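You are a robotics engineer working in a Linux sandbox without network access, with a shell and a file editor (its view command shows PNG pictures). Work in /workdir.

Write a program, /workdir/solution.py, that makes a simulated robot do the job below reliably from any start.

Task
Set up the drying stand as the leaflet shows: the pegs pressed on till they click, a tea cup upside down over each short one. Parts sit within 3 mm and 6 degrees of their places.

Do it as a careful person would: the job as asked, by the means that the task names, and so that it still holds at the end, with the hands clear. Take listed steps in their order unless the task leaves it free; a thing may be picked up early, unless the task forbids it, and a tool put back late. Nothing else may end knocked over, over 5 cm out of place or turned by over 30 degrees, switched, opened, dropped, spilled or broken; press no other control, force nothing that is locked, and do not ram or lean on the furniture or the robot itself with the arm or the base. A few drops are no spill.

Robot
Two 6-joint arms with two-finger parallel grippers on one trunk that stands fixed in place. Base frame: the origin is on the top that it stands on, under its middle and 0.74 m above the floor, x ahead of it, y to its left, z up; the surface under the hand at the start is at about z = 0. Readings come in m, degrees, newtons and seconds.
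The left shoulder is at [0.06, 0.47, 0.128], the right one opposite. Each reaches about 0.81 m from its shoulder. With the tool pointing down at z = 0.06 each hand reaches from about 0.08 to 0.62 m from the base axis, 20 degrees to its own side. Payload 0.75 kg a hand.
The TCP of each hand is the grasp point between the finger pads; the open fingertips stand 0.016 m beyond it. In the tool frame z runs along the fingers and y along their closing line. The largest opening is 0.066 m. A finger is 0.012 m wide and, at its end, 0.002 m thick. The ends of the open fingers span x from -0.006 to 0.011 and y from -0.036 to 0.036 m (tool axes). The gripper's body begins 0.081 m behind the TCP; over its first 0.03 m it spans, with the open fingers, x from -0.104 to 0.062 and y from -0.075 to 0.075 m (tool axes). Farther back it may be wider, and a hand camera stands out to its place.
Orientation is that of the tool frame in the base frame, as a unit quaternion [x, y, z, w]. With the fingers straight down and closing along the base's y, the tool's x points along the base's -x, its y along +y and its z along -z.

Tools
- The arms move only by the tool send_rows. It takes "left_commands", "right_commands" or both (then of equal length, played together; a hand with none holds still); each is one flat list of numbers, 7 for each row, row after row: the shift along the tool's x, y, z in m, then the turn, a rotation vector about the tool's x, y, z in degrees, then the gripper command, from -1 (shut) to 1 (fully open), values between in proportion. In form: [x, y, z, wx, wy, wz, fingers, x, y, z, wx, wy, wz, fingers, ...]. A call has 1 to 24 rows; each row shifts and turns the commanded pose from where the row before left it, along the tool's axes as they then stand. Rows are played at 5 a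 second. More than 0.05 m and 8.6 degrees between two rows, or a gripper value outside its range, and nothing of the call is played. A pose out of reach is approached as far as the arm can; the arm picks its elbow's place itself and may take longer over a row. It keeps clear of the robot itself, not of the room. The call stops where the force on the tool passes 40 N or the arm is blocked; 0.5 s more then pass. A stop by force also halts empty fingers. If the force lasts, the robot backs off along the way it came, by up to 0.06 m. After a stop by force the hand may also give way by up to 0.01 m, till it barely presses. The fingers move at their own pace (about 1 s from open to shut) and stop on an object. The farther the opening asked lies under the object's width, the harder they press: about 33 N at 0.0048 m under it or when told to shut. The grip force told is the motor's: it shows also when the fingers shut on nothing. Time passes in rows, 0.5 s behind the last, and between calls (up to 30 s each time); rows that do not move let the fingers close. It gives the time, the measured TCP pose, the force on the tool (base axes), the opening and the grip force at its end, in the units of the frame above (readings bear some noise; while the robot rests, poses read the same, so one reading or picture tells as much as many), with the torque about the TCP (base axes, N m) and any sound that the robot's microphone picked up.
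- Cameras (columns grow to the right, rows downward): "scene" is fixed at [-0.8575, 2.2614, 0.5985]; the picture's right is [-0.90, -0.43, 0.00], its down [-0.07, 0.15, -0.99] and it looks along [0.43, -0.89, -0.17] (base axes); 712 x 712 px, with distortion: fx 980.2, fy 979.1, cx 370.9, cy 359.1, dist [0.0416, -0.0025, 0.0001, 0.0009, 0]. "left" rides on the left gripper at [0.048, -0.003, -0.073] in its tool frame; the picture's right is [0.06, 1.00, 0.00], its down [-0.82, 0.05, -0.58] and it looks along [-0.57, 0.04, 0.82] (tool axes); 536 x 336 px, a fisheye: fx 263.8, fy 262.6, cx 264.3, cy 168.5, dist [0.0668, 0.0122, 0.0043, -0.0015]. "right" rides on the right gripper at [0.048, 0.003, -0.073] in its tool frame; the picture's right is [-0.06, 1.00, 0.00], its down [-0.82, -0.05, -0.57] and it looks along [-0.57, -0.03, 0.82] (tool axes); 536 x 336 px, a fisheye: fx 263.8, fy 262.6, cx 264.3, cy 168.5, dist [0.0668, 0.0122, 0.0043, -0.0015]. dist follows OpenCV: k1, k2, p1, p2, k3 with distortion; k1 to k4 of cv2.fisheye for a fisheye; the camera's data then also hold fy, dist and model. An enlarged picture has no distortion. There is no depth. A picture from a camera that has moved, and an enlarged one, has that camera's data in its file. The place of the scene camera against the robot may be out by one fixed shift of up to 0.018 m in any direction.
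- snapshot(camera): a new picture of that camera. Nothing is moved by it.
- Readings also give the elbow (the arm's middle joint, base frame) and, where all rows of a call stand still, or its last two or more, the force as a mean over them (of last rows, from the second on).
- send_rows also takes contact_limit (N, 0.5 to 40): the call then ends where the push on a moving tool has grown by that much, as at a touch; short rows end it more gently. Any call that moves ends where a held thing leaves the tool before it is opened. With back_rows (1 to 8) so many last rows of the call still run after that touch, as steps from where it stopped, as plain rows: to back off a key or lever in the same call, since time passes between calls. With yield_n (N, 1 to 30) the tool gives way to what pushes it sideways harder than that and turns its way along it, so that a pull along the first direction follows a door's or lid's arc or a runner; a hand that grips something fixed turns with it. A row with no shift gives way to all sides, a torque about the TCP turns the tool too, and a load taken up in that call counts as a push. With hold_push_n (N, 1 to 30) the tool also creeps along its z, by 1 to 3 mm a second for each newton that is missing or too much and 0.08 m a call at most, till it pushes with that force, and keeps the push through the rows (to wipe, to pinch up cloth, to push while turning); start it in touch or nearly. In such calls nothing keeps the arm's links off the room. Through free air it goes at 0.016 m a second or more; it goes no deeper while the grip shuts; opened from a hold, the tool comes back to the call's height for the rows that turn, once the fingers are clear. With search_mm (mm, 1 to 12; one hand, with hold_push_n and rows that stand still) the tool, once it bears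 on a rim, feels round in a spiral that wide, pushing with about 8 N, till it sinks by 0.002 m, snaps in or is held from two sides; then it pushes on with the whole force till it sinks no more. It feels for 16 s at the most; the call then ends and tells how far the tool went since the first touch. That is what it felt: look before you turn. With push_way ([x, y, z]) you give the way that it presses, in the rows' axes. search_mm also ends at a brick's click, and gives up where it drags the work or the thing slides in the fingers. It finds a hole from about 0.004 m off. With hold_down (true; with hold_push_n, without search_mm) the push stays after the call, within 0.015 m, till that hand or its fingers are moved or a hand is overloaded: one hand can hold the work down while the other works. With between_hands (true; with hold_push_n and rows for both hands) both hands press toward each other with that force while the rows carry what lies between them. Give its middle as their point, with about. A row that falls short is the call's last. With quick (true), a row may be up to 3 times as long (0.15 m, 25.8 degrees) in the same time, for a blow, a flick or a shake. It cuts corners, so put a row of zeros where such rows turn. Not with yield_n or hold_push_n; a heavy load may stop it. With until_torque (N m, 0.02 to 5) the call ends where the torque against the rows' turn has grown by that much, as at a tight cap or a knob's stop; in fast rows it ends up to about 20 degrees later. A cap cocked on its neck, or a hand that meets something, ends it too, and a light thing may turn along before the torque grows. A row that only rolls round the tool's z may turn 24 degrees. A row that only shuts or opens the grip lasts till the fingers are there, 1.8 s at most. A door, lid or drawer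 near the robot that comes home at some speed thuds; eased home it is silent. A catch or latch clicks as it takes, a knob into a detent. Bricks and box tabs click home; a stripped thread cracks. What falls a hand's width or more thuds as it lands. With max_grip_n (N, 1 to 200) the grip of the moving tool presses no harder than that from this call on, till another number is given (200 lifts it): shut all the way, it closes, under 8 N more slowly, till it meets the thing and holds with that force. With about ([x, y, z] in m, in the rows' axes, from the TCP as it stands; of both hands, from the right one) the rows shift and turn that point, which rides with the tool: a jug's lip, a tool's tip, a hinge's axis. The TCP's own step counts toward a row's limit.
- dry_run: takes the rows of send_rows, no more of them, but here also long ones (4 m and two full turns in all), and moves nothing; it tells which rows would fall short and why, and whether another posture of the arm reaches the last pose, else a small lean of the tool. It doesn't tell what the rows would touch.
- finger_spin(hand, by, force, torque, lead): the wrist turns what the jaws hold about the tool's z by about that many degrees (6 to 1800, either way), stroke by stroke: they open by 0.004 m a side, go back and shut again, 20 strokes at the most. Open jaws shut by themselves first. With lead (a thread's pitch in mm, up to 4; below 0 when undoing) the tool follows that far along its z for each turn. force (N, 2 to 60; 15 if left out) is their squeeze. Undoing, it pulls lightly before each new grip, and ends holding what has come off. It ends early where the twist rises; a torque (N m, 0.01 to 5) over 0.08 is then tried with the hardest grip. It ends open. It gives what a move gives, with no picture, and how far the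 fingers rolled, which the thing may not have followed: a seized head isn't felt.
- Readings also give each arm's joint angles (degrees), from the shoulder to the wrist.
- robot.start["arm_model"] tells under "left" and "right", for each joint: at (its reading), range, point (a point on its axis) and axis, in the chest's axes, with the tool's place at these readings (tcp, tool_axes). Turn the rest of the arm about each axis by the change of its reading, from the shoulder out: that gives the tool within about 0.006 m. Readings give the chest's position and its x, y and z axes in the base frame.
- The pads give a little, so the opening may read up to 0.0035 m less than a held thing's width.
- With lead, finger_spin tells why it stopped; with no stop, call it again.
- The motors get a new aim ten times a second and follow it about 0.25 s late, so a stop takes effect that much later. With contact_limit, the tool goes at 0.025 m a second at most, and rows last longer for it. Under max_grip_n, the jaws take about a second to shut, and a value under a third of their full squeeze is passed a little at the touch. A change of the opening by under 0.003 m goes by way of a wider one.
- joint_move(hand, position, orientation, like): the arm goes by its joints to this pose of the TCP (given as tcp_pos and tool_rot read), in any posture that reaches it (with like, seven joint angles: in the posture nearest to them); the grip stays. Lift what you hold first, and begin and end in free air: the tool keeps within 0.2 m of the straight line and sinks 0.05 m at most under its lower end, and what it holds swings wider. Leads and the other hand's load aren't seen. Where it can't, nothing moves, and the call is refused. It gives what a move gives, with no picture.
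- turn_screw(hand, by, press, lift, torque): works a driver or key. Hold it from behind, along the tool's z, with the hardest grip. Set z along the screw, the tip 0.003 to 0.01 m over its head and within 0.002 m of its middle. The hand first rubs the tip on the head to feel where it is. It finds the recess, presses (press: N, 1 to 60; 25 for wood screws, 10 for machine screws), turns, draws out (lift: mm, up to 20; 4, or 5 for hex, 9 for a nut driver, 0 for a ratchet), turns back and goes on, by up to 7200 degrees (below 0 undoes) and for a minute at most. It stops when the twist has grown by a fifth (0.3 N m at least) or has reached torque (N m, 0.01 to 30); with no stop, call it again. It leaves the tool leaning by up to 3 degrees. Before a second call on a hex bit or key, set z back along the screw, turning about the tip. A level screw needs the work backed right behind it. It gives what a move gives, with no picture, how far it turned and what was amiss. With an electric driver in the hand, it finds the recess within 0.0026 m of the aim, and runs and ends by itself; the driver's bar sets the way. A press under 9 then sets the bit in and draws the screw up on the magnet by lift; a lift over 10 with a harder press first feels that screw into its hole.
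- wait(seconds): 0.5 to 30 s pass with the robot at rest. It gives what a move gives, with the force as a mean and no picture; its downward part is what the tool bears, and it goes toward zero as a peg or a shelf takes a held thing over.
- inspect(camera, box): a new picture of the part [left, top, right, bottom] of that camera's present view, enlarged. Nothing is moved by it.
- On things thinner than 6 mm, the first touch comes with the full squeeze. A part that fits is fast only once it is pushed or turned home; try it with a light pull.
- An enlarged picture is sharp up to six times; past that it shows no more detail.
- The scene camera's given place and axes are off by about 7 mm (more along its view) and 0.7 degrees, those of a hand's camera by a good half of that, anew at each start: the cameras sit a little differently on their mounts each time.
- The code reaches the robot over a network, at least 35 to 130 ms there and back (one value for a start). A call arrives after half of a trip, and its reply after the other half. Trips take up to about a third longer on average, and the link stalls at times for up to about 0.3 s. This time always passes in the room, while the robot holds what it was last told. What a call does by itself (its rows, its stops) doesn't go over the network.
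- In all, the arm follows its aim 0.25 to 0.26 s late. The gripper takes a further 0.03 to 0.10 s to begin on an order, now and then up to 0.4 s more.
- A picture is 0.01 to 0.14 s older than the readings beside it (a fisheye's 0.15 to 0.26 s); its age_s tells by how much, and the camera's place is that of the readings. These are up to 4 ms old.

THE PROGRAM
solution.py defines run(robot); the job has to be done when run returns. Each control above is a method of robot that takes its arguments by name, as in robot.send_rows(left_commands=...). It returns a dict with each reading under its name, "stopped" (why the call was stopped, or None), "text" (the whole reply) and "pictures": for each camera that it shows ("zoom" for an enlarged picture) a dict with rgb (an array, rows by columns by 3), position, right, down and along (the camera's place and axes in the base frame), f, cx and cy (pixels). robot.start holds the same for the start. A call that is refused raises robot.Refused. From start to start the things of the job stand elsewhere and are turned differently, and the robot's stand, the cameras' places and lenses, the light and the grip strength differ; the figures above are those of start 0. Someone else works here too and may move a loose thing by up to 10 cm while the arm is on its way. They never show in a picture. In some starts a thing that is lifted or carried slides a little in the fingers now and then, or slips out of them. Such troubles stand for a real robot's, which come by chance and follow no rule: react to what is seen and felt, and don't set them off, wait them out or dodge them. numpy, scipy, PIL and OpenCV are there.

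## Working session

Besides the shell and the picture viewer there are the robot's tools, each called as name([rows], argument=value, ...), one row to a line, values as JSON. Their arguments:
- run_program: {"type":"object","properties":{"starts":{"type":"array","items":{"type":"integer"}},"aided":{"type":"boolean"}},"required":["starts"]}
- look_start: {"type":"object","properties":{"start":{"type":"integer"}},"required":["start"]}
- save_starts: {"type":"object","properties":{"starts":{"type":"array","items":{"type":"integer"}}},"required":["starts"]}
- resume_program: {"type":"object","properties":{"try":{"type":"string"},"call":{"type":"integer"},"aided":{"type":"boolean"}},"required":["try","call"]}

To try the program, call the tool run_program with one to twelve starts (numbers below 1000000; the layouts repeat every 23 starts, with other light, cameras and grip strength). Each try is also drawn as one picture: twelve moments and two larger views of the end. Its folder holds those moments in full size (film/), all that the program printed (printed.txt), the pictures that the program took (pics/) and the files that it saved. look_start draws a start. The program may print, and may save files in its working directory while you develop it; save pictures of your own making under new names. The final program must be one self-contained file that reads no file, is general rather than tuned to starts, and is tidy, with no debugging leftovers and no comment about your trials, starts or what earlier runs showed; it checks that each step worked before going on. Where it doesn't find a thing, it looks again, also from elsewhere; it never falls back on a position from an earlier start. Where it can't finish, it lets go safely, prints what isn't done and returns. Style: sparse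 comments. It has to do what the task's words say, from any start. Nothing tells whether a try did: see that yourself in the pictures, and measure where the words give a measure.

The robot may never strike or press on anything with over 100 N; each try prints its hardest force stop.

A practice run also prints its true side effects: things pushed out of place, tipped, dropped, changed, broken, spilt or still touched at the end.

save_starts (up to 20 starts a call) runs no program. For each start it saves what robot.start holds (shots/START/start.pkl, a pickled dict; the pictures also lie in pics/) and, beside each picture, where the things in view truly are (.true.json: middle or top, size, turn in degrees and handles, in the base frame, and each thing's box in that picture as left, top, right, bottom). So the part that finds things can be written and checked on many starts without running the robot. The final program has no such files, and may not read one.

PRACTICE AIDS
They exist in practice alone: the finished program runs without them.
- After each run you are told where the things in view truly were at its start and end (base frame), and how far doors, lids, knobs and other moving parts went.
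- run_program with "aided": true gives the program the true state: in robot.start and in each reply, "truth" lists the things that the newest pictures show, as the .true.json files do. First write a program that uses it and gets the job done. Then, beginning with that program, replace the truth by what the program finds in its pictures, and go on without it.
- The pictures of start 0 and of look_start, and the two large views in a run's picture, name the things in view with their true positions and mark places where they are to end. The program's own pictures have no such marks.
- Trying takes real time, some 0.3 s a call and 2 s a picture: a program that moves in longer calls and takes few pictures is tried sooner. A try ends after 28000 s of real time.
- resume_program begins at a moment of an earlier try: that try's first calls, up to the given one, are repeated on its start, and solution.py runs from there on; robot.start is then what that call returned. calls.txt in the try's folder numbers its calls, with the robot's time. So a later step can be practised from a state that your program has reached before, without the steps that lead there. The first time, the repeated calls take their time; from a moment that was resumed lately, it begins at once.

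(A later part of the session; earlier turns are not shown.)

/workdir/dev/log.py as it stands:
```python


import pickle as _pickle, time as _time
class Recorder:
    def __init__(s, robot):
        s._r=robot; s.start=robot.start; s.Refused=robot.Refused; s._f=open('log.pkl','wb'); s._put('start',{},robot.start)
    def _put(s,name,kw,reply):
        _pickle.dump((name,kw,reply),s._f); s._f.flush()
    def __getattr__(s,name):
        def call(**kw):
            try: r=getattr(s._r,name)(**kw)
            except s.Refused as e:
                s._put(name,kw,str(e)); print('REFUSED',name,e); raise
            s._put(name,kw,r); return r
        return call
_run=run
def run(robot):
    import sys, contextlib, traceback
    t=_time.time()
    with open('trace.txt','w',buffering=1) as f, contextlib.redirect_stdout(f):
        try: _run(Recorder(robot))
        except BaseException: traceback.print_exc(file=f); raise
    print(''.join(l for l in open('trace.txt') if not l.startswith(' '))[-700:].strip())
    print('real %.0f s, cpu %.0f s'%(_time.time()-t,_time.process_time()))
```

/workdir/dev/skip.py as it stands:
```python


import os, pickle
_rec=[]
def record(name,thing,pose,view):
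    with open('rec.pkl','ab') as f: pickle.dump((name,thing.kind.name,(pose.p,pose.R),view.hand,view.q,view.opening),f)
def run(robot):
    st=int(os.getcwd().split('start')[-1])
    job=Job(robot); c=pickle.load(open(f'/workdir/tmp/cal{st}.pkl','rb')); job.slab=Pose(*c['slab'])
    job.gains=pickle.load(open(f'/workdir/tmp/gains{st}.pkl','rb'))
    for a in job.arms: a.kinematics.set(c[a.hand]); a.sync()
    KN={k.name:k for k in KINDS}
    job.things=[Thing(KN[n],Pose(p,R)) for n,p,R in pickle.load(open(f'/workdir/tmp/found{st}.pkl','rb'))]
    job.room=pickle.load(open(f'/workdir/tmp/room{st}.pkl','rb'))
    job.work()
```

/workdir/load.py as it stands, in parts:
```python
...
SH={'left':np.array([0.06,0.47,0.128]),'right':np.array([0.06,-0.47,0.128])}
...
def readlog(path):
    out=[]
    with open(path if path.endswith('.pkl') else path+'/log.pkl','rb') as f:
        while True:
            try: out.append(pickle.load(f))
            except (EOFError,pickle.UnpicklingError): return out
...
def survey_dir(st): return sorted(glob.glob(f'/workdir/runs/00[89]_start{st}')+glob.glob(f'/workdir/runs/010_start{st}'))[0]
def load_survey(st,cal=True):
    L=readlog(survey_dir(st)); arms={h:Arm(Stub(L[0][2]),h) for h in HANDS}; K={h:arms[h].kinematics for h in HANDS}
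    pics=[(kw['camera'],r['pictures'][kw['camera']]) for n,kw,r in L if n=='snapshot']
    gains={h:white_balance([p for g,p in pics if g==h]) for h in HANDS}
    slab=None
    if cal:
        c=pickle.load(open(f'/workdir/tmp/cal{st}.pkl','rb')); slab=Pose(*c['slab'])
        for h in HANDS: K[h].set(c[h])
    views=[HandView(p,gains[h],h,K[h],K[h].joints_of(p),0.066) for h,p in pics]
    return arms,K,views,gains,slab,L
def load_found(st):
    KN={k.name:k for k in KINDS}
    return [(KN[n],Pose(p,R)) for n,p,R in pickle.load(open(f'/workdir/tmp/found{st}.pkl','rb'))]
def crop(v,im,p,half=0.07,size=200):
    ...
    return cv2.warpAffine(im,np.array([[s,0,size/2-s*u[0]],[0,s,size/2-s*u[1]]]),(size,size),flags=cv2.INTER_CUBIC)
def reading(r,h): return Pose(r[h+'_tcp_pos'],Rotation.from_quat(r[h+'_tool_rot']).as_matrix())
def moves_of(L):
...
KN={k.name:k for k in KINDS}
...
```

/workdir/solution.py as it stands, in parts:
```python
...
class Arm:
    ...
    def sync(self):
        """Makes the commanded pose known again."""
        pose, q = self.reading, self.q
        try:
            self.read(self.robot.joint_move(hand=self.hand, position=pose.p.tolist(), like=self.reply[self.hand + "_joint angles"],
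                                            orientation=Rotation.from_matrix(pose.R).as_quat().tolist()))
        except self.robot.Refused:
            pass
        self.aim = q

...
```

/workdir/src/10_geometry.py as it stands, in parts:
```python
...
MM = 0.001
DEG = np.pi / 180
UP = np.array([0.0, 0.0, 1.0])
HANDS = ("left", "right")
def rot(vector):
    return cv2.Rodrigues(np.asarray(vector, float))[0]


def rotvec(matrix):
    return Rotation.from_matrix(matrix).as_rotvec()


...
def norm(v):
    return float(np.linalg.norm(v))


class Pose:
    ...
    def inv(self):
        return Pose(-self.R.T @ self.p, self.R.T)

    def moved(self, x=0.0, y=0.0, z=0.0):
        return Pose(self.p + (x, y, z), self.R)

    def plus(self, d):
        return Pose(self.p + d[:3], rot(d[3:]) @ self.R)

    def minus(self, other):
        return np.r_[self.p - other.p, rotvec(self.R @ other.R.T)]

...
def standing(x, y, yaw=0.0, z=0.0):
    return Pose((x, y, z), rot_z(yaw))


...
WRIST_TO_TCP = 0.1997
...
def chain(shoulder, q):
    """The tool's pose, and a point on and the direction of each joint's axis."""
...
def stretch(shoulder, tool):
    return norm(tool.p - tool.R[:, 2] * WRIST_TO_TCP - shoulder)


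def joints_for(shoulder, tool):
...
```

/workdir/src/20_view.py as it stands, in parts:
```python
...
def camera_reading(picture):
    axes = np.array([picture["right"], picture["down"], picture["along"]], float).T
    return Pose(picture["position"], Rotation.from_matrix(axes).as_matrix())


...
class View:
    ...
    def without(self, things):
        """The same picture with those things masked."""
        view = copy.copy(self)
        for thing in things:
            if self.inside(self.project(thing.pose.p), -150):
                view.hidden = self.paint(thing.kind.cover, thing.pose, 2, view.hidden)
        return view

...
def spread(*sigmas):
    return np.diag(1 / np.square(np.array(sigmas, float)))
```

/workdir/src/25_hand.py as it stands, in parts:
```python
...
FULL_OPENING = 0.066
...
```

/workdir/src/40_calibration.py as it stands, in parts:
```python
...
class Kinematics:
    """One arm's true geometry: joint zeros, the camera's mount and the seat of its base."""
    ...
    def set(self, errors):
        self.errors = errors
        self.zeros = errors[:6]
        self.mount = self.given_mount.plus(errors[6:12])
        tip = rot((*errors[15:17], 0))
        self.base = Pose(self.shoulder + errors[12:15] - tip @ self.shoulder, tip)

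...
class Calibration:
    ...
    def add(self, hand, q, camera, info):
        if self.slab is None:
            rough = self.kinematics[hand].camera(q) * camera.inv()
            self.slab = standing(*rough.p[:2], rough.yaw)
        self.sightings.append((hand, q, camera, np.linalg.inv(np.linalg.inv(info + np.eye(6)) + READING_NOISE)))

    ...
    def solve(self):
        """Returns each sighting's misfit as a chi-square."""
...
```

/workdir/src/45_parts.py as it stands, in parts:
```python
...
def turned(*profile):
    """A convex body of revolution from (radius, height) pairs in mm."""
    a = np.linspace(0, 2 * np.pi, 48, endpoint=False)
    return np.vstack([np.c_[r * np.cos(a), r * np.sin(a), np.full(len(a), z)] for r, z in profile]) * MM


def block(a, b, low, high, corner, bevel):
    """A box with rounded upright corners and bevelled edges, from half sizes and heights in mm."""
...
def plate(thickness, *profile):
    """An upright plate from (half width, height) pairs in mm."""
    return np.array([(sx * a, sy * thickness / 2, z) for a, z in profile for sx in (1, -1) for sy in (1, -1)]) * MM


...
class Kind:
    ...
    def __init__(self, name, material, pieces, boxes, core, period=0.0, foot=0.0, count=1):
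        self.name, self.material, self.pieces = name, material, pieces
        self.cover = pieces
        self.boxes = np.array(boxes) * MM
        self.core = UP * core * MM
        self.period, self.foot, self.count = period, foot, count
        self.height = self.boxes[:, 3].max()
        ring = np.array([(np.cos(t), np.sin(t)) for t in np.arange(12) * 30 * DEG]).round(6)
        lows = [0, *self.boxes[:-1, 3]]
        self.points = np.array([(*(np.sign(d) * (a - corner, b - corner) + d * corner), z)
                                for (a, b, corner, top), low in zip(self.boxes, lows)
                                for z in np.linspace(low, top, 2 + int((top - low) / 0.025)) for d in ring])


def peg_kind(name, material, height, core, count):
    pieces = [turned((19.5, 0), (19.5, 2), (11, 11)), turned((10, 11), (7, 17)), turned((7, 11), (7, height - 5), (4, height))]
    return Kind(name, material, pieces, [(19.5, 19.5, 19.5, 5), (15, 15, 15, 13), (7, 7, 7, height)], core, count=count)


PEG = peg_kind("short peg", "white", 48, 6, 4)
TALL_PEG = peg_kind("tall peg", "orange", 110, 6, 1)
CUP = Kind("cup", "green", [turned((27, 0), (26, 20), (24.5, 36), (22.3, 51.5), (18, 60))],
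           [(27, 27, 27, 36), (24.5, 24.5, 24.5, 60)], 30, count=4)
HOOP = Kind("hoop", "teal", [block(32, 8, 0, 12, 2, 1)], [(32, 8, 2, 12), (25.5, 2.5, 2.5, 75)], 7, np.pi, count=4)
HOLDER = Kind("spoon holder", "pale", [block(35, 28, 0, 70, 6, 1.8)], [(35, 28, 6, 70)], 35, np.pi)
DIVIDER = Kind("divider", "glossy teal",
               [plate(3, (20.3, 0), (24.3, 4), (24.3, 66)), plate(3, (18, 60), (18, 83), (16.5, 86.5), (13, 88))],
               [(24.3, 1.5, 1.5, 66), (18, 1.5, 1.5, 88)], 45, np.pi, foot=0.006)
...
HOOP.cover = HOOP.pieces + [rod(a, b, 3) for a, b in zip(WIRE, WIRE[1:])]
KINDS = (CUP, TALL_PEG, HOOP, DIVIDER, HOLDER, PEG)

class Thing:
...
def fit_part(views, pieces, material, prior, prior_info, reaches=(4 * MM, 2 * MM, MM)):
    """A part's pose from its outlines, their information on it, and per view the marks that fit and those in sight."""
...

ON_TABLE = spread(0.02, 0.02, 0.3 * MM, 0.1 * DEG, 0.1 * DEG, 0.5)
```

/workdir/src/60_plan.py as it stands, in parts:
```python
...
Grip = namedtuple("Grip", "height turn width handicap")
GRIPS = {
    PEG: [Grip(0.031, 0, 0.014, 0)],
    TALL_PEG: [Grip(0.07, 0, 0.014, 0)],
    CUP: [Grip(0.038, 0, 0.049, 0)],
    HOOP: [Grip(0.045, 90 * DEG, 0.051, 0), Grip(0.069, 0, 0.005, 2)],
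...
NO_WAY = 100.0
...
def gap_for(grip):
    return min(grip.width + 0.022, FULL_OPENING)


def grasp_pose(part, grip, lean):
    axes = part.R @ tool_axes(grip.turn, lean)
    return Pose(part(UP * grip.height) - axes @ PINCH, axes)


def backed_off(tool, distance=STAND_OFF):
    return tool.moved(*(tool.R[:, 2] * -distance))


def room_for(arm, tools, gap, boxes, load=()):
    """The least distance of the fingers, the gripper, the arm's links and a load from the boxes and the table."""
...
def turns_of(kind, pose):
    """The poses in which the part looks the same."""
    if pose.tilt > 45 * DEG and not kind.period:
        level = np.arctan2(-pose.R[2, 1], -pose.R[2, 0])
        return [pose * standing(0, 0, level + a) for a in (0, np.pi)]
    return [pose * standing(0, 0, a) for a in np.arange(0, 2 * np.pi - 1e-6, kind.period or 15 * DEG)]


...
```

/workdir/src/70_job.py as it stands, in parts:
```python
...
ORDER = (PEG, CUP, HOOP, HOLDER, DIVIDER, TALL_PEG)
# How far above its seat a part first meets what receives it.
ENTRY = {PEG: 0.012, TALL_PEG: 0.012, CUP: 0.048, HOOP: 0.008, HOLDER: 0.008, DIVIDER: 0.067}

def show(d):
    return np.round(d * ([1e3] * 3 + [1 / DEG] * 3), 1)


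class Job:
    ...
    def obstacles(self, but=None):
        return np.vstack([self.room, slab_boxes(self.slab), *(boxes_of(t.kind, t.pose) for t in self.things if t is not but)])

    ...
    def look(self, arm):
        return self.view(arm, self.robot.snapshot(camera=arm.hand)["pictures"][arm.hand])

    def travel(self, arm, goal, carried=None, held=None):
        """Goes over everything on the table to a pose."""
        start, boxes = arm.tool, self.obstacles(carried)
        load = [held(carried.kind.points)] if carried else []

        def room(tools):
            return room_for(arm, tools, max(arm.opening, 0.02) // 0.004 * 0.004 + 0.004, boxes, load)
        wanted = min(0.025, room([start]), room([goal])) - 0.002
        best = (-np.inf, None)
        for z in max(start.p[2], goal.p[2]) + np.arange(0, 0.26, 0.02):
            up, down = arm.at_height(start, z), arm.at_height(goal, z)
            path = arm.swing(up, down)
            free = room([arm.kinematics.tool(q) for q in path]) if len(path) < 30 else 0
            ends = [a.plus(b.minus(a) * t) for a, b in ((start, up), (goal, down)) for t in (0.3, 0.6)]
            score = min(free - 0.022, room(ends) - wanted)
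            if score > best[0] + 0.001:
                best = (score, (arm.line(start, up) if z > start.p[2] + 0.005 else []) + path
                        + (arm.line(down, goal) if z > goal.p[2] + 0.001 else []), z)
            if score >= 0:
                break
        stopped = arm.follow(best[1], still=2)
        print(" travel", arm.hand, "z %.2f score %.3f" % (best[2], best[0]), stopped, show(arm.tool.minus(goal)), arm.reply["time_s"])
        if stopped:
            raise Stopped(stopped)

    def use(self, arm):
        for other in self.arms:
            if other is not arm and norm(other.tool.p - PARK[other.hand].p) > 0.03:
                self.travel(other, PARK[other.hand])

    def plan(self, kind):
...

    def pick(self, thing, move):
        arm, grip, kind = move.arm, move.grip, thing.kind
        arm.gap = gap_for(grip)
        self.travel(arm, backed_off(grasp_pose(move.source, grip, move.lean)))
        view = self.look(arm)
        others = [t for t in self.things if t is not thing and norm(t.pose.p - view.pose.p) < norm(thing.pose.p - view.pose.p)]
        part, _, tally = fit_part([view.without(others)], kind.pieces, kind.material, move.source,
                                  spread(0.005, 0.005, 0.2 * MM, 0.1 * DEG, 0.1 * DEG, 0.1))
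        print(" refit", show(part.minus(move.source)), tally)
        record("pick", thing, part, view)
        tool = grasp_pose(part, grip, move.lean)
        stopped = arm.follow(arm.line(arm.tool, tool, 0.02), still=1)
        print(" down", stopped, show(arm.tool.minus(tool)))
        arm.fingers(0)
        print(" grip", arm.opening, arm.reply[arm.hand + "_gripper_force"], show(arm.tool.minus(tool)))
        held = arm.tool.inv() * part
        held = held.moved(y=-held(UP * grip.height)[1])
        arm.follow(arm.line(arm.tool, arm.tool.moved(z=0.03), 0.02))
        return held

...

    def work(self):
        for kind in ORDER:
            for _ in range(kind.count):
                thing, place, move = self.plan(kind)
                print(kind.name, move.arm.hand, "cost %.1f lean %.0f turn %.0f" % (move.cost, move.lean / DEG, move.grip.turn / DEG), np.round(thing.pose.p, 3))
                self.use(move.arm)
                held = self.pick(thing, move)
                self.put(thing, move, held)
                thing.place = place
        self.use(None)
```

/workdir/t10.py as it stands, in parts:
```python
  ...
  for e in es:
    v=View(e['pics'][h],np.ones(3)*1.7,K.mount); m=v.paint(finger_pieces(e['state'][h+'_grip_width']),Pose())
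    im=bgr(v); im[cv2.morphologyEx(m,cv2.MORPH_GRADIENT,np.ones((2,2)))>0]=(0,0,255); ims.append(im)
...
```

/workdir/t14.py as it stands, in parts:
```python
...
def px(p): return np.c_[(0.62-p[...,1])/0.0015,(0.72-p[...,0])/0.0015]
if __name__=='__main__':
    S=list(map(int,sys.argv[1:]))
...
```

View /workdir/tmp/a.png

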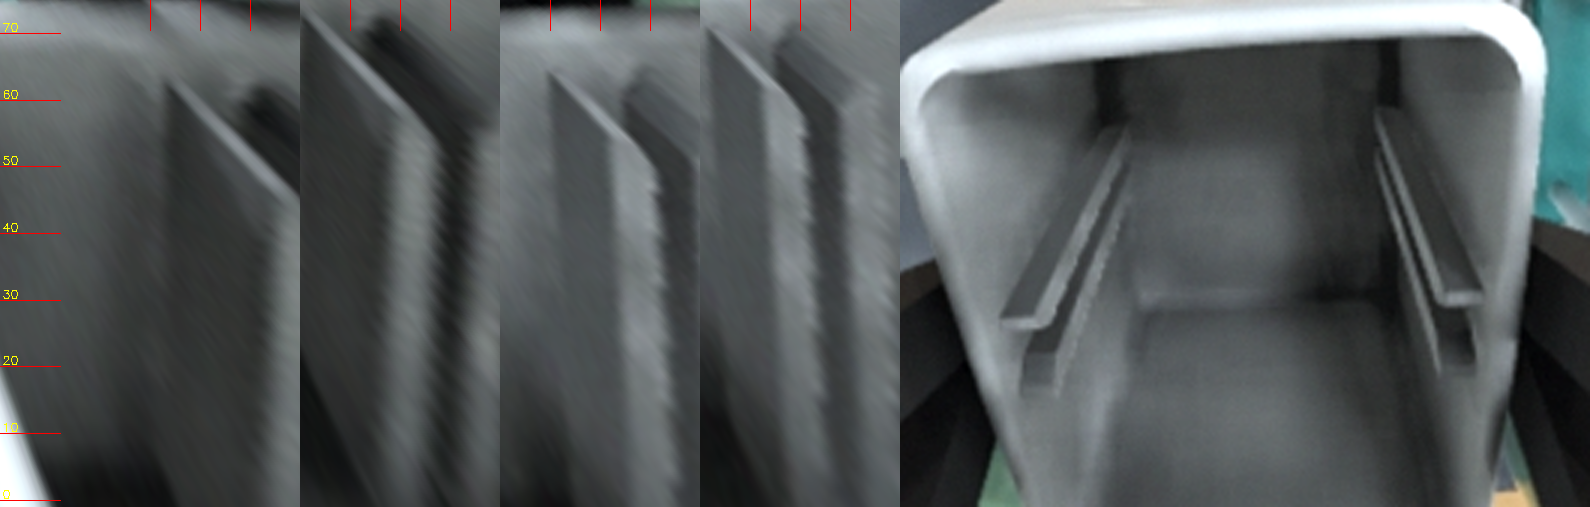

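```bash
cd /workdir; export OMP_NUM_THREADS=1 OPENBLAS_NUM_THREADS=1
cat > src/50_arm.py <<'E'
# ------------------------------------------------------------------- the arms

JOINT_LOW = np.array([-170, -90, -78, -80, 12, -165]) * DEG
JOINT_HIGH = np.array([170, 66, 72, 80, 120, 165]) * DEG
JOINT_SPARE = 4 * DEG
SHOULDER_STIFFNESS = 265.0
USEFUL_REACH = 0.585
FINE_JOINTS = [0, 3, 4, 5]


class Stopped(Exception):
    """A move that should have been free ended against something."""


def eased(count):
    return (1 - np.cos(np.linspace(0, np.pi, count + 1)[1:])) / 2


def sag_and_play(q):
    """How far each joint's aim must lie from the joint to bear gravity, and how much more to overcome friction."""
    tool, points, axes = chain(np.zeros(3), q)
    masses = ((0.6, points[2], 2), (0.6, points[3], 3), (0.9, tool((0, 0, -0.11)), 6))
    load = sum(mass * ((at - points)[:, 0] * axes[:, 1] - (at - points)[:, 1] * axes[:, 0]) * (np.arange(6) < joints)
               for mass, at, joints in masses)
    sag = np.array([0, -0.1, -0.35, 0, 0, 0]) - load * (0, 1.48, 0, 6.6, 3.5, 0)
    return sag * DEG, np.array([0.14, 0.47 + 0.83 * load[1], 0.47, 0.12, 0.22, 0.17]) * DEG


class Arm:
    """Moves one arm to true poses, allowing for its geometry's errors and its joints' friction."""

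    def __init__(self, robot, hand):
        self.robot, self.hand = robot, hand
        start = robot.start
        self.shoulder = np.add(start["chest position"], start["arm_model"][hand]["point"][1])
        self.heard = []
        self.read(start)
        self.kinematics = Kinematics(self.shoulder, self.reading.inv() * camera_reading(start["pictures"][hand]))
        self.aim, self.synced = self.q, False
        self.way, self.trim = np.zeros((2, 6))
        self.gap = FULL_OPENING

    def read(self, reply):
        self.reply = reply
        self.reading = Pose(reply[self.hand + "_tcp_pos"], Rotation.from_quat(reply[self.hand + "_tool_rot"]).as_matrix())
        self.opening = reply[self.hand + "_grip_width"]
        self.q = joints_for(self.shoulder, self.reading)
        self.heard.append(str(reply.get("heard")))

    @property
    def tool(self):
        return self.kinematics.tool(self.q)

    def slack(self, tool):
        """How far within reach a pose lies, in m; negative where the arm can't take it."""
        q = self.kinematics.joints(tool)
        room = min((q - JOINT_LOW).min(), (JOINT_HIGH - q).min()) * 0.2
        return min(USEFUL_REACH - stretch(self.shoulder, tool), room)

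    def joints(self, tool):
        return np.clip(self.kinematics.joints(tool), JOINT_LOW - JOINT_SPARE, JOINT_HIGH + JOINT_SPARE)

    def sync(self):
        """Rows are relative, so the commanded pose has to be made known at the start and after a stop."""
        aim = self.q + sag_and_play(self.q)[0]
        pose = chain(self.shoulder, aim)[0]
        try:
            self.read(self.robot.joint_move(hand=self.hand, position=pose.p.tolist(), like=self.reply[self.hand + "_joint angles"],
                                            orientation=Rotation.from_matrix(pose.R).as_quat().tolist()))
        except self.robot.Refused:
            return
        self.aim, self.synced = aim, True
        self.way, self.trim = np.zeros((2, 6))

    def _rows(self, a, b):
        step = chain(self.shoulder, a)[0].inv() * chain(self.shoulder, b)[0]
        turn = rotvec(step.R) / DEG
        if norm(step.p) < 0.049 and norm(turn) < 8.5 and np.abs(b - a).max() < 20 * DEG:
            return [[*step.p, *turn]]
        return self._rows(a, (a + b) / 2) + self._rows((a + b) / 2, b)

    def send(self, aims, still=0):
        """Plays commanded joint angles as rows; raises Stopped if the arm is."""
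        rows = [row for a, b in zip([self.aim, *aims], aims) for row in self._rows(a, b)] + [[0] * 6] * still
        rows = [row + [2 * self.gap / FULL_OPENING - 1] for row in rows]
        for i in range(0, len(rows), 24):
            self.read(self.robot.send_rows(**{self.hand + "_commands": np.ravel(rows[i:i + 24]).tolist()}))
            if self.reply["stopped"]:
                self.aim, self.synced, self.way = self.q, False, np.zeros(6)
                raise Stopped(self.reply["stopped"])
        self.aim = [self.aim, *aims][-1]

    def fingers(self, gap):
        self.gap = gap
        self.send([], 1)

    def follow(self, path, still=0):
        q, aim, aims, run = self.q, self.aim, [], np.zeros(6)
        for goal in path:
            moving = np.abs(goal - q) > 0.05 * DEG
            way = np.where(moving, np.sign(goal - q), self.way)
            run = run * (way == self.way) + np.abs(goal - q) * moving
            self.way, q = way, np.where(moving, goal, q)
            sag, play = sag_and_play(goal)
            aim = np.where(moving, goal + sag + self.trim + way * play, aim)
            aims.append(aim)
        self.send(aims, still)
        self.trim = np.clip(self.trim + 0.4 * (q - self.q) * (run > 0.6 * DEG), -0.8 * DEG, 0.8 * DEG)

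    def nudge(self, change):
        """Turns joints by small angles, taking up the play of those that turn round."""
        way = np.where(np.abs(change) > 0.025 * DEG, np.sign(change), 0)
        taken_up = (way - self.way) * sag_and_play(self.q)[1] * 0.8
        aim = self.aim + (change + taken_up) * (way != 0)
        self.way = np.where(way != 0, way, self.way)
        self.send([(self.aim + aim) / 2, aim])

    def relax(self):
        self.way = np.zeros(6)
        self.send([self.q + sag_and_play(self.q)[0] + self.trim])

    def jacobian(self, point):
        _, points, axes = chain(self.shoulder, self.q + self.kinematics.zeros)
        return np.c_[np.cross(axes, self.kinematics.base.inv()(point) - points), axes].T

    def steering(self, held, goal, drop):
        """Joint changes for a held frame to sink by drop through the shoulder and then stand right over the goal."""
        now = self.tool * held
        jac, change = self.jacobian(now.p), np.zeros(6)
        change[1] = -drop / jac[2, 1]
        error = goal.minus(now) - jac @ change
        weights = np.array([1 / (0.1 * MM), 1 / (0.1 * MM), 0, 1 / DEG, 1 / DEG, 3 / DEG])
        a = jac[:, FINE_JOINTS] * weights[:, None]
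        damping = np.diag(np.square(np.array([0.5, 4, 0.5, 1]) / DEG))
        change[FINE_JOINTS] = np.linalg.solve(a.T @ a + damping, a.T @ (error * weights))
        return change, error

    def align(self, held, goal, tolerance):
        """Steers by the waist and the wrist, so that the shoulder alone can let the held frame down onto the goal."""
        for _ in range(7):
            change, error = self.steering(held, goal, max((self.tool * held).p[2] - goal.p[2], 0))
            print("  align", np.round(error * ([1e3] * 3 + [1 / DEG] * 3), 1))
            if norm(error[:2]) < tolerance and abs(error[5]) < tolerance / 0.035:
                return True
            change[1] = 0
            self.nudge(change * (np.abs(change) > 0.15 * np.abs(change).max()))
        return norm(error[:2]) < 2 * tolerance

    def lower(self, held, goal, force, steer=False, until=None):
        """Lets the held frame down to the goal's height, pressing with that force at most; returns the height left."""
        sag, play = sag_and_play(self.q)
        free_lag = (sag + play + self.trim)[1]
        if self.way[1] > 0:
            free_lag = np.clip(self.aim[1] - self.q[1], free_lag - 0.3 * DEG, free_lag + 0.3 * DEG)
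        self.heard = []
        for _ in range(12):
            point = (self.tool * held).p
            left, lever = point[2] - goal.p[2], -self.jacobian(point)[2, 1]
            per_newton = lever**2 / SHOULDER_STIFFNESS
            pressing = (self.aim[1] - self.q[1] - free_lag) * lever / per_newton if self.way[1] > 0 else 0
            print("  lower", np.round((self.tool * held).minus(goal) * ([1e3] * 3 + [1 / DEG] * 3), 1), "%.1f N" % pressing, self.heard[-1:])
            if left < 0.7 * MM or pressing > force - 1 or any(until in sound for sound in self.heard if until):
                break
            drop = min(max(left, MM), max(min(force - pressing, 7) * per_newton, MM))
            change = self.steering(held, goal, drop * (pressing < 4))[0] * steer
            change[1] = drop / lever
            self.nudge(change)
        return (self.tool * held).p[2] - goal.p[2]

    def line(self, start, goal, step=0.03):
        """Joint angles along a straight line of the tool."""
        d = goal.minus(start)
        count = 1 + int(np.pi / 2 * max(norm(d[:3]) / step, norm(d[3:]) / (7 * DEG)))
        return [self.joints(start.plus(d * t)) for t in eased(count)]

    def straight(self, goal, step=0.02, still=0):
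        self.follow(self.line(self.tool, goal, step), still)

    def swing(self, start, goal):
        """Joint angles along a straight line of the joints."""
        a, b = self.joints(start), self.joints(goal)
        poses = [chain(self.shoulder, a + (b - a) * t)[0] for t in np.linspace(0, 1, 7)]
        steps = np.array([p.minus(o) for p, o in zip(poses, poses[1:])]).reshape(6, 2, 3)
        rate = (np.linalg.norm(steps, axis=2) / (0.04, 7.5 * DEG)).max() * 6
        t = np.cumsum([0.3, 0.65] + [1] * int(rate) + [0.65, 0.35, 0.15])
        return [a + (b - a) * s for s in t / t[-1]]

    def at_height(self, tool, z):
        """That pose at another height, drawn in toward the shoulder if it must be."""
        wrist = tool.p - tool.R[:, 2] * WRIST_TO_TCP - self.shoulder + UP * (z - tool.p[2])
        most = np.sqrt(max((USEFUL_REACH + 0.005) ** 2 - wrist[2] ** 2, 0.01))
        inward = wrist[:2] * min(0, most / norm(wrist[:2]) - 1)
        return tool.moved(*inward, z - tool.p[2])


E
python - <<'E'
s=open('src/45_parts.py').read()
s=s.replace('''def peg_kind(name, material, height, core, count):
    pieces = [turned((19.5, 0), (19.5, 2), (11, 11)),''','''def peg_kind(name, material, height, rim, count):
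    pieces = [turned((19.5, rim), (19.5, 2), (11, 11)),''').replace('(7, 7, 7, height)], core, count=count)','(8, 8, 8, height)], 6, count=count)')
s=s.replace('"white", 48, 6, 4)','"white", 48, 1.6, 4)').replace('"orange", 110, 6, 1)','"orange", 110, 0, 1)')
s=s.replace('        self.cover = pieces\n','        self.cover = self.seated = pieces\n')
s=s.replace('KINDS = (CUP','''HOOP.seated = [block(32, 8, 9, 12, 2, 1)]
HOLDER.seated = [block(35, 28, 12, 70, 6, 1.8)]
DIVIDER.seated = [plate(3, (18, 68), (18, 83), (16.5, 86.5), (13, 88))]
KINDS = (CUP''')
s=s.replace('ON_TABLE = spread(0.02, 0.02, 0.3 * MM, 0.1 * DEG, 0.1 * DEG, 0.5)','ON_TABLE = spread(0.02, 0.02, 0.03 * MM, 0.02 * DEG, 0.02 * DEG, 0.5)')
open('src/45_parts.py','w').write(s)
s=open('src/60_plan.py').read()
s=s.replace('Grip(0.031, 0, 0.014, 0)','Grip(0.032, 0, 0.018, 0)').replace('Grip(0.07, 0, 0.014, 0)','Grip(0.06, 0, 0.017, 0)').replace('Grip(0.038, 0, 0.049, 0)','Grip(0.038, 0, 0.047, 0)')
open('src/60_plan.py','w').write(s)
s=open('src/70_job.py').read()
a=s.index('# How far above its seat'); b=s.index('def show')
s=s[:a]+'''# How far above its seat a part is clear of what receives it, and where it has to be in line with it.
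CLEAR = {PEG: 0.012, TALL_PEG: 0.012, CUP: 0.048, HOOP: 0.008, HOLDER: 0.008, DIVIDER: 0.067}
ENTRY = {**CLEAR, CUP: 0.0, DIVIDER: 0.063}


'''+s[b:]
a=s.index('    def travel'); b=s.index('    def use')
s=s[:a]+'''    def travel(self, arm, goal, carried=None, held=None):
        """Goes over everything on the table to a pose."""
        if not arm.synced:
            arm.sync()
        start, boxes = arm.tool, self.obstacles(carried)
        load = [held(carried.kind.points)] if carried else []
        gap = round(max(arm.opening, arm.gap) + 0.002, 3)

        def room(path):
            return room_for(arm, [arm.kinematics.tool(q) for q in path], gap, boxes, load)
        wanted = min(0.015, room([arm.q, arm.joints(goal)]) - 0.002)
        best = (-np.inf, None)
        for z in max(start.p[2], goal.p[2]) + np.arange(0, 0.26, 0.02):
            up, down = arm.at_height(start, z), arm.at_height(goal, z)
            rise = arm.line(start, up) if z > start.p[2] + 0.003 else []
            sink = arm.line(down, goal) if z > goal.p[2] + 0.001 else []
            swing = arm.swing(up, down)
            score = min(room(swing[1:-1]) - (0.02 if len(swing) > 6 else wanted), room(rise[::2] + sink[::2]) - wanted)
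            if score > best[0] + 0.001:
                best = (score, rise + swing + sink, z)
            if score >= 0:
                break
        arm.follow(best[1], still=2)
        print(" travel", arm.hand, "z %.2f score %.3f" % (best[2], best[0]), show(arm.tool.minus(goal)), arm.reply["time_s"])

'''+s[b:]
a=s.index('    def pick'); b=s.index('    def work')
s=s[:a]+'''    def in_front(self, view, thing):
        """The picture without the things that may hide this one."""
        far = norm(thing.pose.p[:2] - view.pose.p[:2])
        return view.without([t for t in self.things if t is not thing and norm(t.pose.p[:2] - view.pose.p[:2]) < far - 0.005])

    def pick(self, thing, move):
        arm, grip, kind = move.arm, move.grip, thing.kind
        arm.gap = gap_for(grip)
        self.travel(arm, backed_off(grasp_pose(move.source, grip, move.lean)))
        view = self.look(arm)
        part, _, tally = fit_part([self.in_front(view, thing)], kind.pieces, kind.material, move.source, ON_TABLE)
        if not kind.period:
            part = Pose(part.p, move.source.R)
        print(" refit", show(part.minus(move.source)), tally)
        record("pick", thing, part, view)
        tool = grasp_pose(part, grip, move.lean)
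        arm.straight(tool.moved(z=MM))
        print(" down", show(arm.tool.minus(tool)))
        arm.align(Pose(), tool, 1.3 * MM)
        if arm.tool.p[2] > tool.p[2] + 2.5 * MM:
            arm.lower(Pose(), tool.moved(z=MM), 5)
        arm.fingers(0)
        print(" grip", arm.opening, arm.reply[arm.hand + "_gripper_force"], show(arm.tool.minus(tool)))
        held = arm.tool.inv() * part
        held = held.moved(y=-held(UP * grip.height)[1])
        arm.straight(arm.tool.moved(z=0.03))
        return held

    def measure(self, arm, thing, grip, held):
        view = self.look(arm)
        kind, middle = thing.kind, Pose(UP * grip.height)
        axes = np.kron(np.eye(2), view.tool.R)
        prior = view.tool * held * middle
        pieces = [piece - middle.p for piece in kind.pieces]
        fits = [fit_part([view], pieces, kind.material, prior, axes @ spread(*sigmas) @ axes.T, reaches) for sigmas, reaches in (
            ((0.5 * MM, 0.2 * MM, 0.15 * MM, 0.3 * DEG, 0.5 * DEG, 0.5 * DEG), (2.5 * MM, 1.2 * MM)),
            ((3 * MM, 0.4 * MM, 3 * MM, DEG, 6 * DEG, 3 * DEG), (7 * MM, 4 * MM, 2 * MM, 1.2 * MM)))]
        for pose, _, tally in fits:
            print(" inhand", show(axes.T @ pose.minus(prior)), "foot", show((pose * middle.inv()).minus(view.tool * held))[:3], tally, arm.opening)
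        pose = fits[int(fits[1][2][0, 0] > 1.15 * fits[0][2][0, 0] + 3)][0] * middle.inv()
        record("held", thing, pose, view)
        thing.pose = pose
        return view.tool.inv() * pose

    def put(self, thing, move, held):
        arm, kind, target = move.arm, thing.kind, move.target
        if kind is DIVIDER:
            holder = next(t.pose for t in self.things if t.kind is HOLDER)
            target = min(turns_of(kind, holder * standing(0, 0, 90 * DEG, 0.003)), key=lambda p: norm(p.minus(target)))
        self.travel(arm, (target * held.inv()).moved(z=CLEAR[kind] + 0.028), thing, held)
        for attempt in range(3):
            held = self.measure(arm, thing, move.grip, held)
            if not kind.period:
                target = standing(*target.p[:2], (arm.tool * held).yaw, target.p[2])
            entry = target.moved(z=ENTRY[kind])
            arm.straight(entry.moved(z=0.012) * held.inv(), 0.012)
            arm.lower(held, entry.moved(z=0.0035), 6, steer=kind is CUP)
            arm.align(held, entry, 0.4 * MM)
            if kind is CUP:
                break
            left = arm.lower(held, entry.moved(z=-0.006), 5)
            if left < 0.003:
                break
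            print(" MISSED", show((arm.tool * held).minus(entry)))
            arm.straight(target.moved(z=CLEAR[kind] + 0.028) * held.inv(), still=2)
        if kind is DIVIDER:
            arm.straight(target.moved(z=0.008) * held.inv(), 0.01)
        if kind in (PEG, TALL_PEG):
            arm.lower(held, target.moved(z=-0.004), 26, steer=True, until="snap")
        else:
            arm.lower(held, target.moved(z=-0.002), 4, steer=kind is not CUP)
        print(" seated", show((arm.tool * held).minus(target)), set(arm.heard))
        arm.relax()
        arm.fingers(gap_for(move.grip))
        thing.pose = target
        arm.straight(backed_off(arm.tool), still=2)
        view = self.look(arm)
        part, _, tally = fit_part([self.in_front(view, thing)], kind.seated, kind.material, target,
                                  spread(0.003, 0.003, 0.1 * MM, 0.1 * DEG, 0.1 * DEG, 0.1), (3 * MM, 2 * MM, MM))
        record("placed", thing, part, view)
        print(" placed", show(part.minus(target)), tally)
        thing.pose = part

'''+s[b:]
open('src/70_job.py','w').write(s)
s=open('dev/skip.py').read()
s=s.replace('Pose(p,R)) for n,p,R','standing(*p[:2],Pose(p,R).yaw,KN[n].foot)) for n,p,R')
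open('dev/skip.py','w').write(s)
E
python build.py dev/skip.py dev/log.py; python -c "import solution"
cat > fake.py <<'E'
"""Dry run with a fake robot: checks rows' limits and travel scores without pictures."""
exec(open('load.py').read())
class Fake:
    class Refused(Exception): pass
    def __init__(s,start):
        s.start=start; s.t=0; s.cmd={h:reading(start,h) for h in HANDS}; s.w={h:0.066 for h in HANDS}
    def reply(s):
        r={'stopped':None,'time_s':round(s.t,1),'text':''}
        for h in HANDS:
            q=joints_for(SH[h],s.cmd[h]); P=chain(SH[h],q-sag_and_play(q)[0])[0]
            r[h+'_tcp_pos']=P.p; r[h+'_tool_rot']=Rotation.from_matrix(P.R).as_quat(); r[h+'_grip_width']=s.w[h]; r[h+'_joint angles']=None
        return r
    def joint_move(s,hand,position,orientation,like): s.cmd[hand]=Pose(position,Rotation.from_quat(orientation).as_matrix()); return s.reply()
    def send_rows(s,**kw):
        (k,v),=kw.items(); h=k.split('_')[0]; v=np.reshape(v,(-1,7)); assert len(v)<=24
        for row in v:
            assert norm(row[:3])<=0.05 and norm(row[3:6])<=8.6 and abs(row[6])<=1
            s.cmd[h]=s.cmd[h]*Pose(row[:3],rot(row[3:6]*DEG)); s.w[h]=(row[6]+1)*0.033
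        s.t+=0.2*len(v)+0.6; return s.reply()
def make_job(st):
    with open(survey_dir(st)+'/log.pkl','rb') as f: start=pickle.load(f)[2]
    job=Job(Fake(start)); c=pickle.load(open(f'/workdir/tmp/cal{st}.pkl','rb')); job.slab=Pose(*c['slab'])
    for a in job.arms: a.kinematics.set(c[a.hand])
    job.things=[Thing(k,p) for k,p in load_found(st)]; job.room=pickle.load(open(f'/workdir/tmp/room{st}.pkl','rb'))
    return job
if __name__=='__main__':
  for st in map(int,sys.argv[1:]):
    job=make_job(st); print('START',st)
    for kind in ORDER:
        for _ in range(kind.count):
            thing,place,m=job.plan(kind); print(st,kind.name,m.arm.hand,round(m.cost,1))
            if m.cost<NO_WAY:
                job.use(m.arm); a=m.arm; a.gap=gap_for(m.grip); g=grasp_pose(m.source,m.grip,m.lean); job.travel(a,backed_off(g)); a.straight(g); held=g.inv()*m.source; a.fingers(m.grip.width)
                a.straight(g.moved(z=0.03)); job.travel(a,(m.target*held.inv()).moved(z=CLEAR[kind]+0.028),thing,held); a.straight(m.target*held.inv()); a.fingers(gap_for(m.grip)); a.straight(backed_off(a.tool))
            thing.place=place; thing.pose=job.slab*place
E
(python fake.py 0 1 2 3 4 5 6 7 8 9 10 11 > tmp/o1 2>&1 & python fake.py 12 13 14 15 16 17 18 19 20 21 22 > tmp/o2 2>&1; wait); cat tmp/o1 tmp/o2 | awk '/^[0-9]/{h=$0} /score -|Error/{print h, $0}' | cut -c1-120 | head -40
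```

```text
0 short peg right 0.4  travel right z 0.13 score -0.001 [ -2.4  -2.  -15.3  -1.5   0.3   0.4] 69.6
1 divider right 5.8  travel right z 0.16 score -0.007 [ -1.5  -0.6 -16.9  -1.5   0.1   0.1] 271.0
4 divider right 5.0  travel right z 0.16 score -0.003 [ -1.8  -0.6 -16.3  -1.5   0.3   0. ] 284.4
5 short peg right 0.0  travel right z 0.13 score -0.001 [ -2.2  -1.9 -14.4  -1.5   0.3  -0. ] 39.8
12 divider right 4.6  travel right z 0.16 score -0.012 [-1.7 -1.2  9.2  1.  -0.1  0.1] 286.2
14 short peg right 0.0  travel right z 0.37 score -0.005 [-0.1 -2.8 -9.7 -1.3  0.3 -0. ] 57.8
14 short peg right 0.0  travel right z 0.10 score -0.000 [ 1.5 -0.  -4.9 -0.4  0.7 -0.4] 69.2
19 short peg right 0.6  travel right z 0.26 score -0.016 [ -0.1  -1.5 -17.3  -1.7   0.4   0. ] 41.8
```

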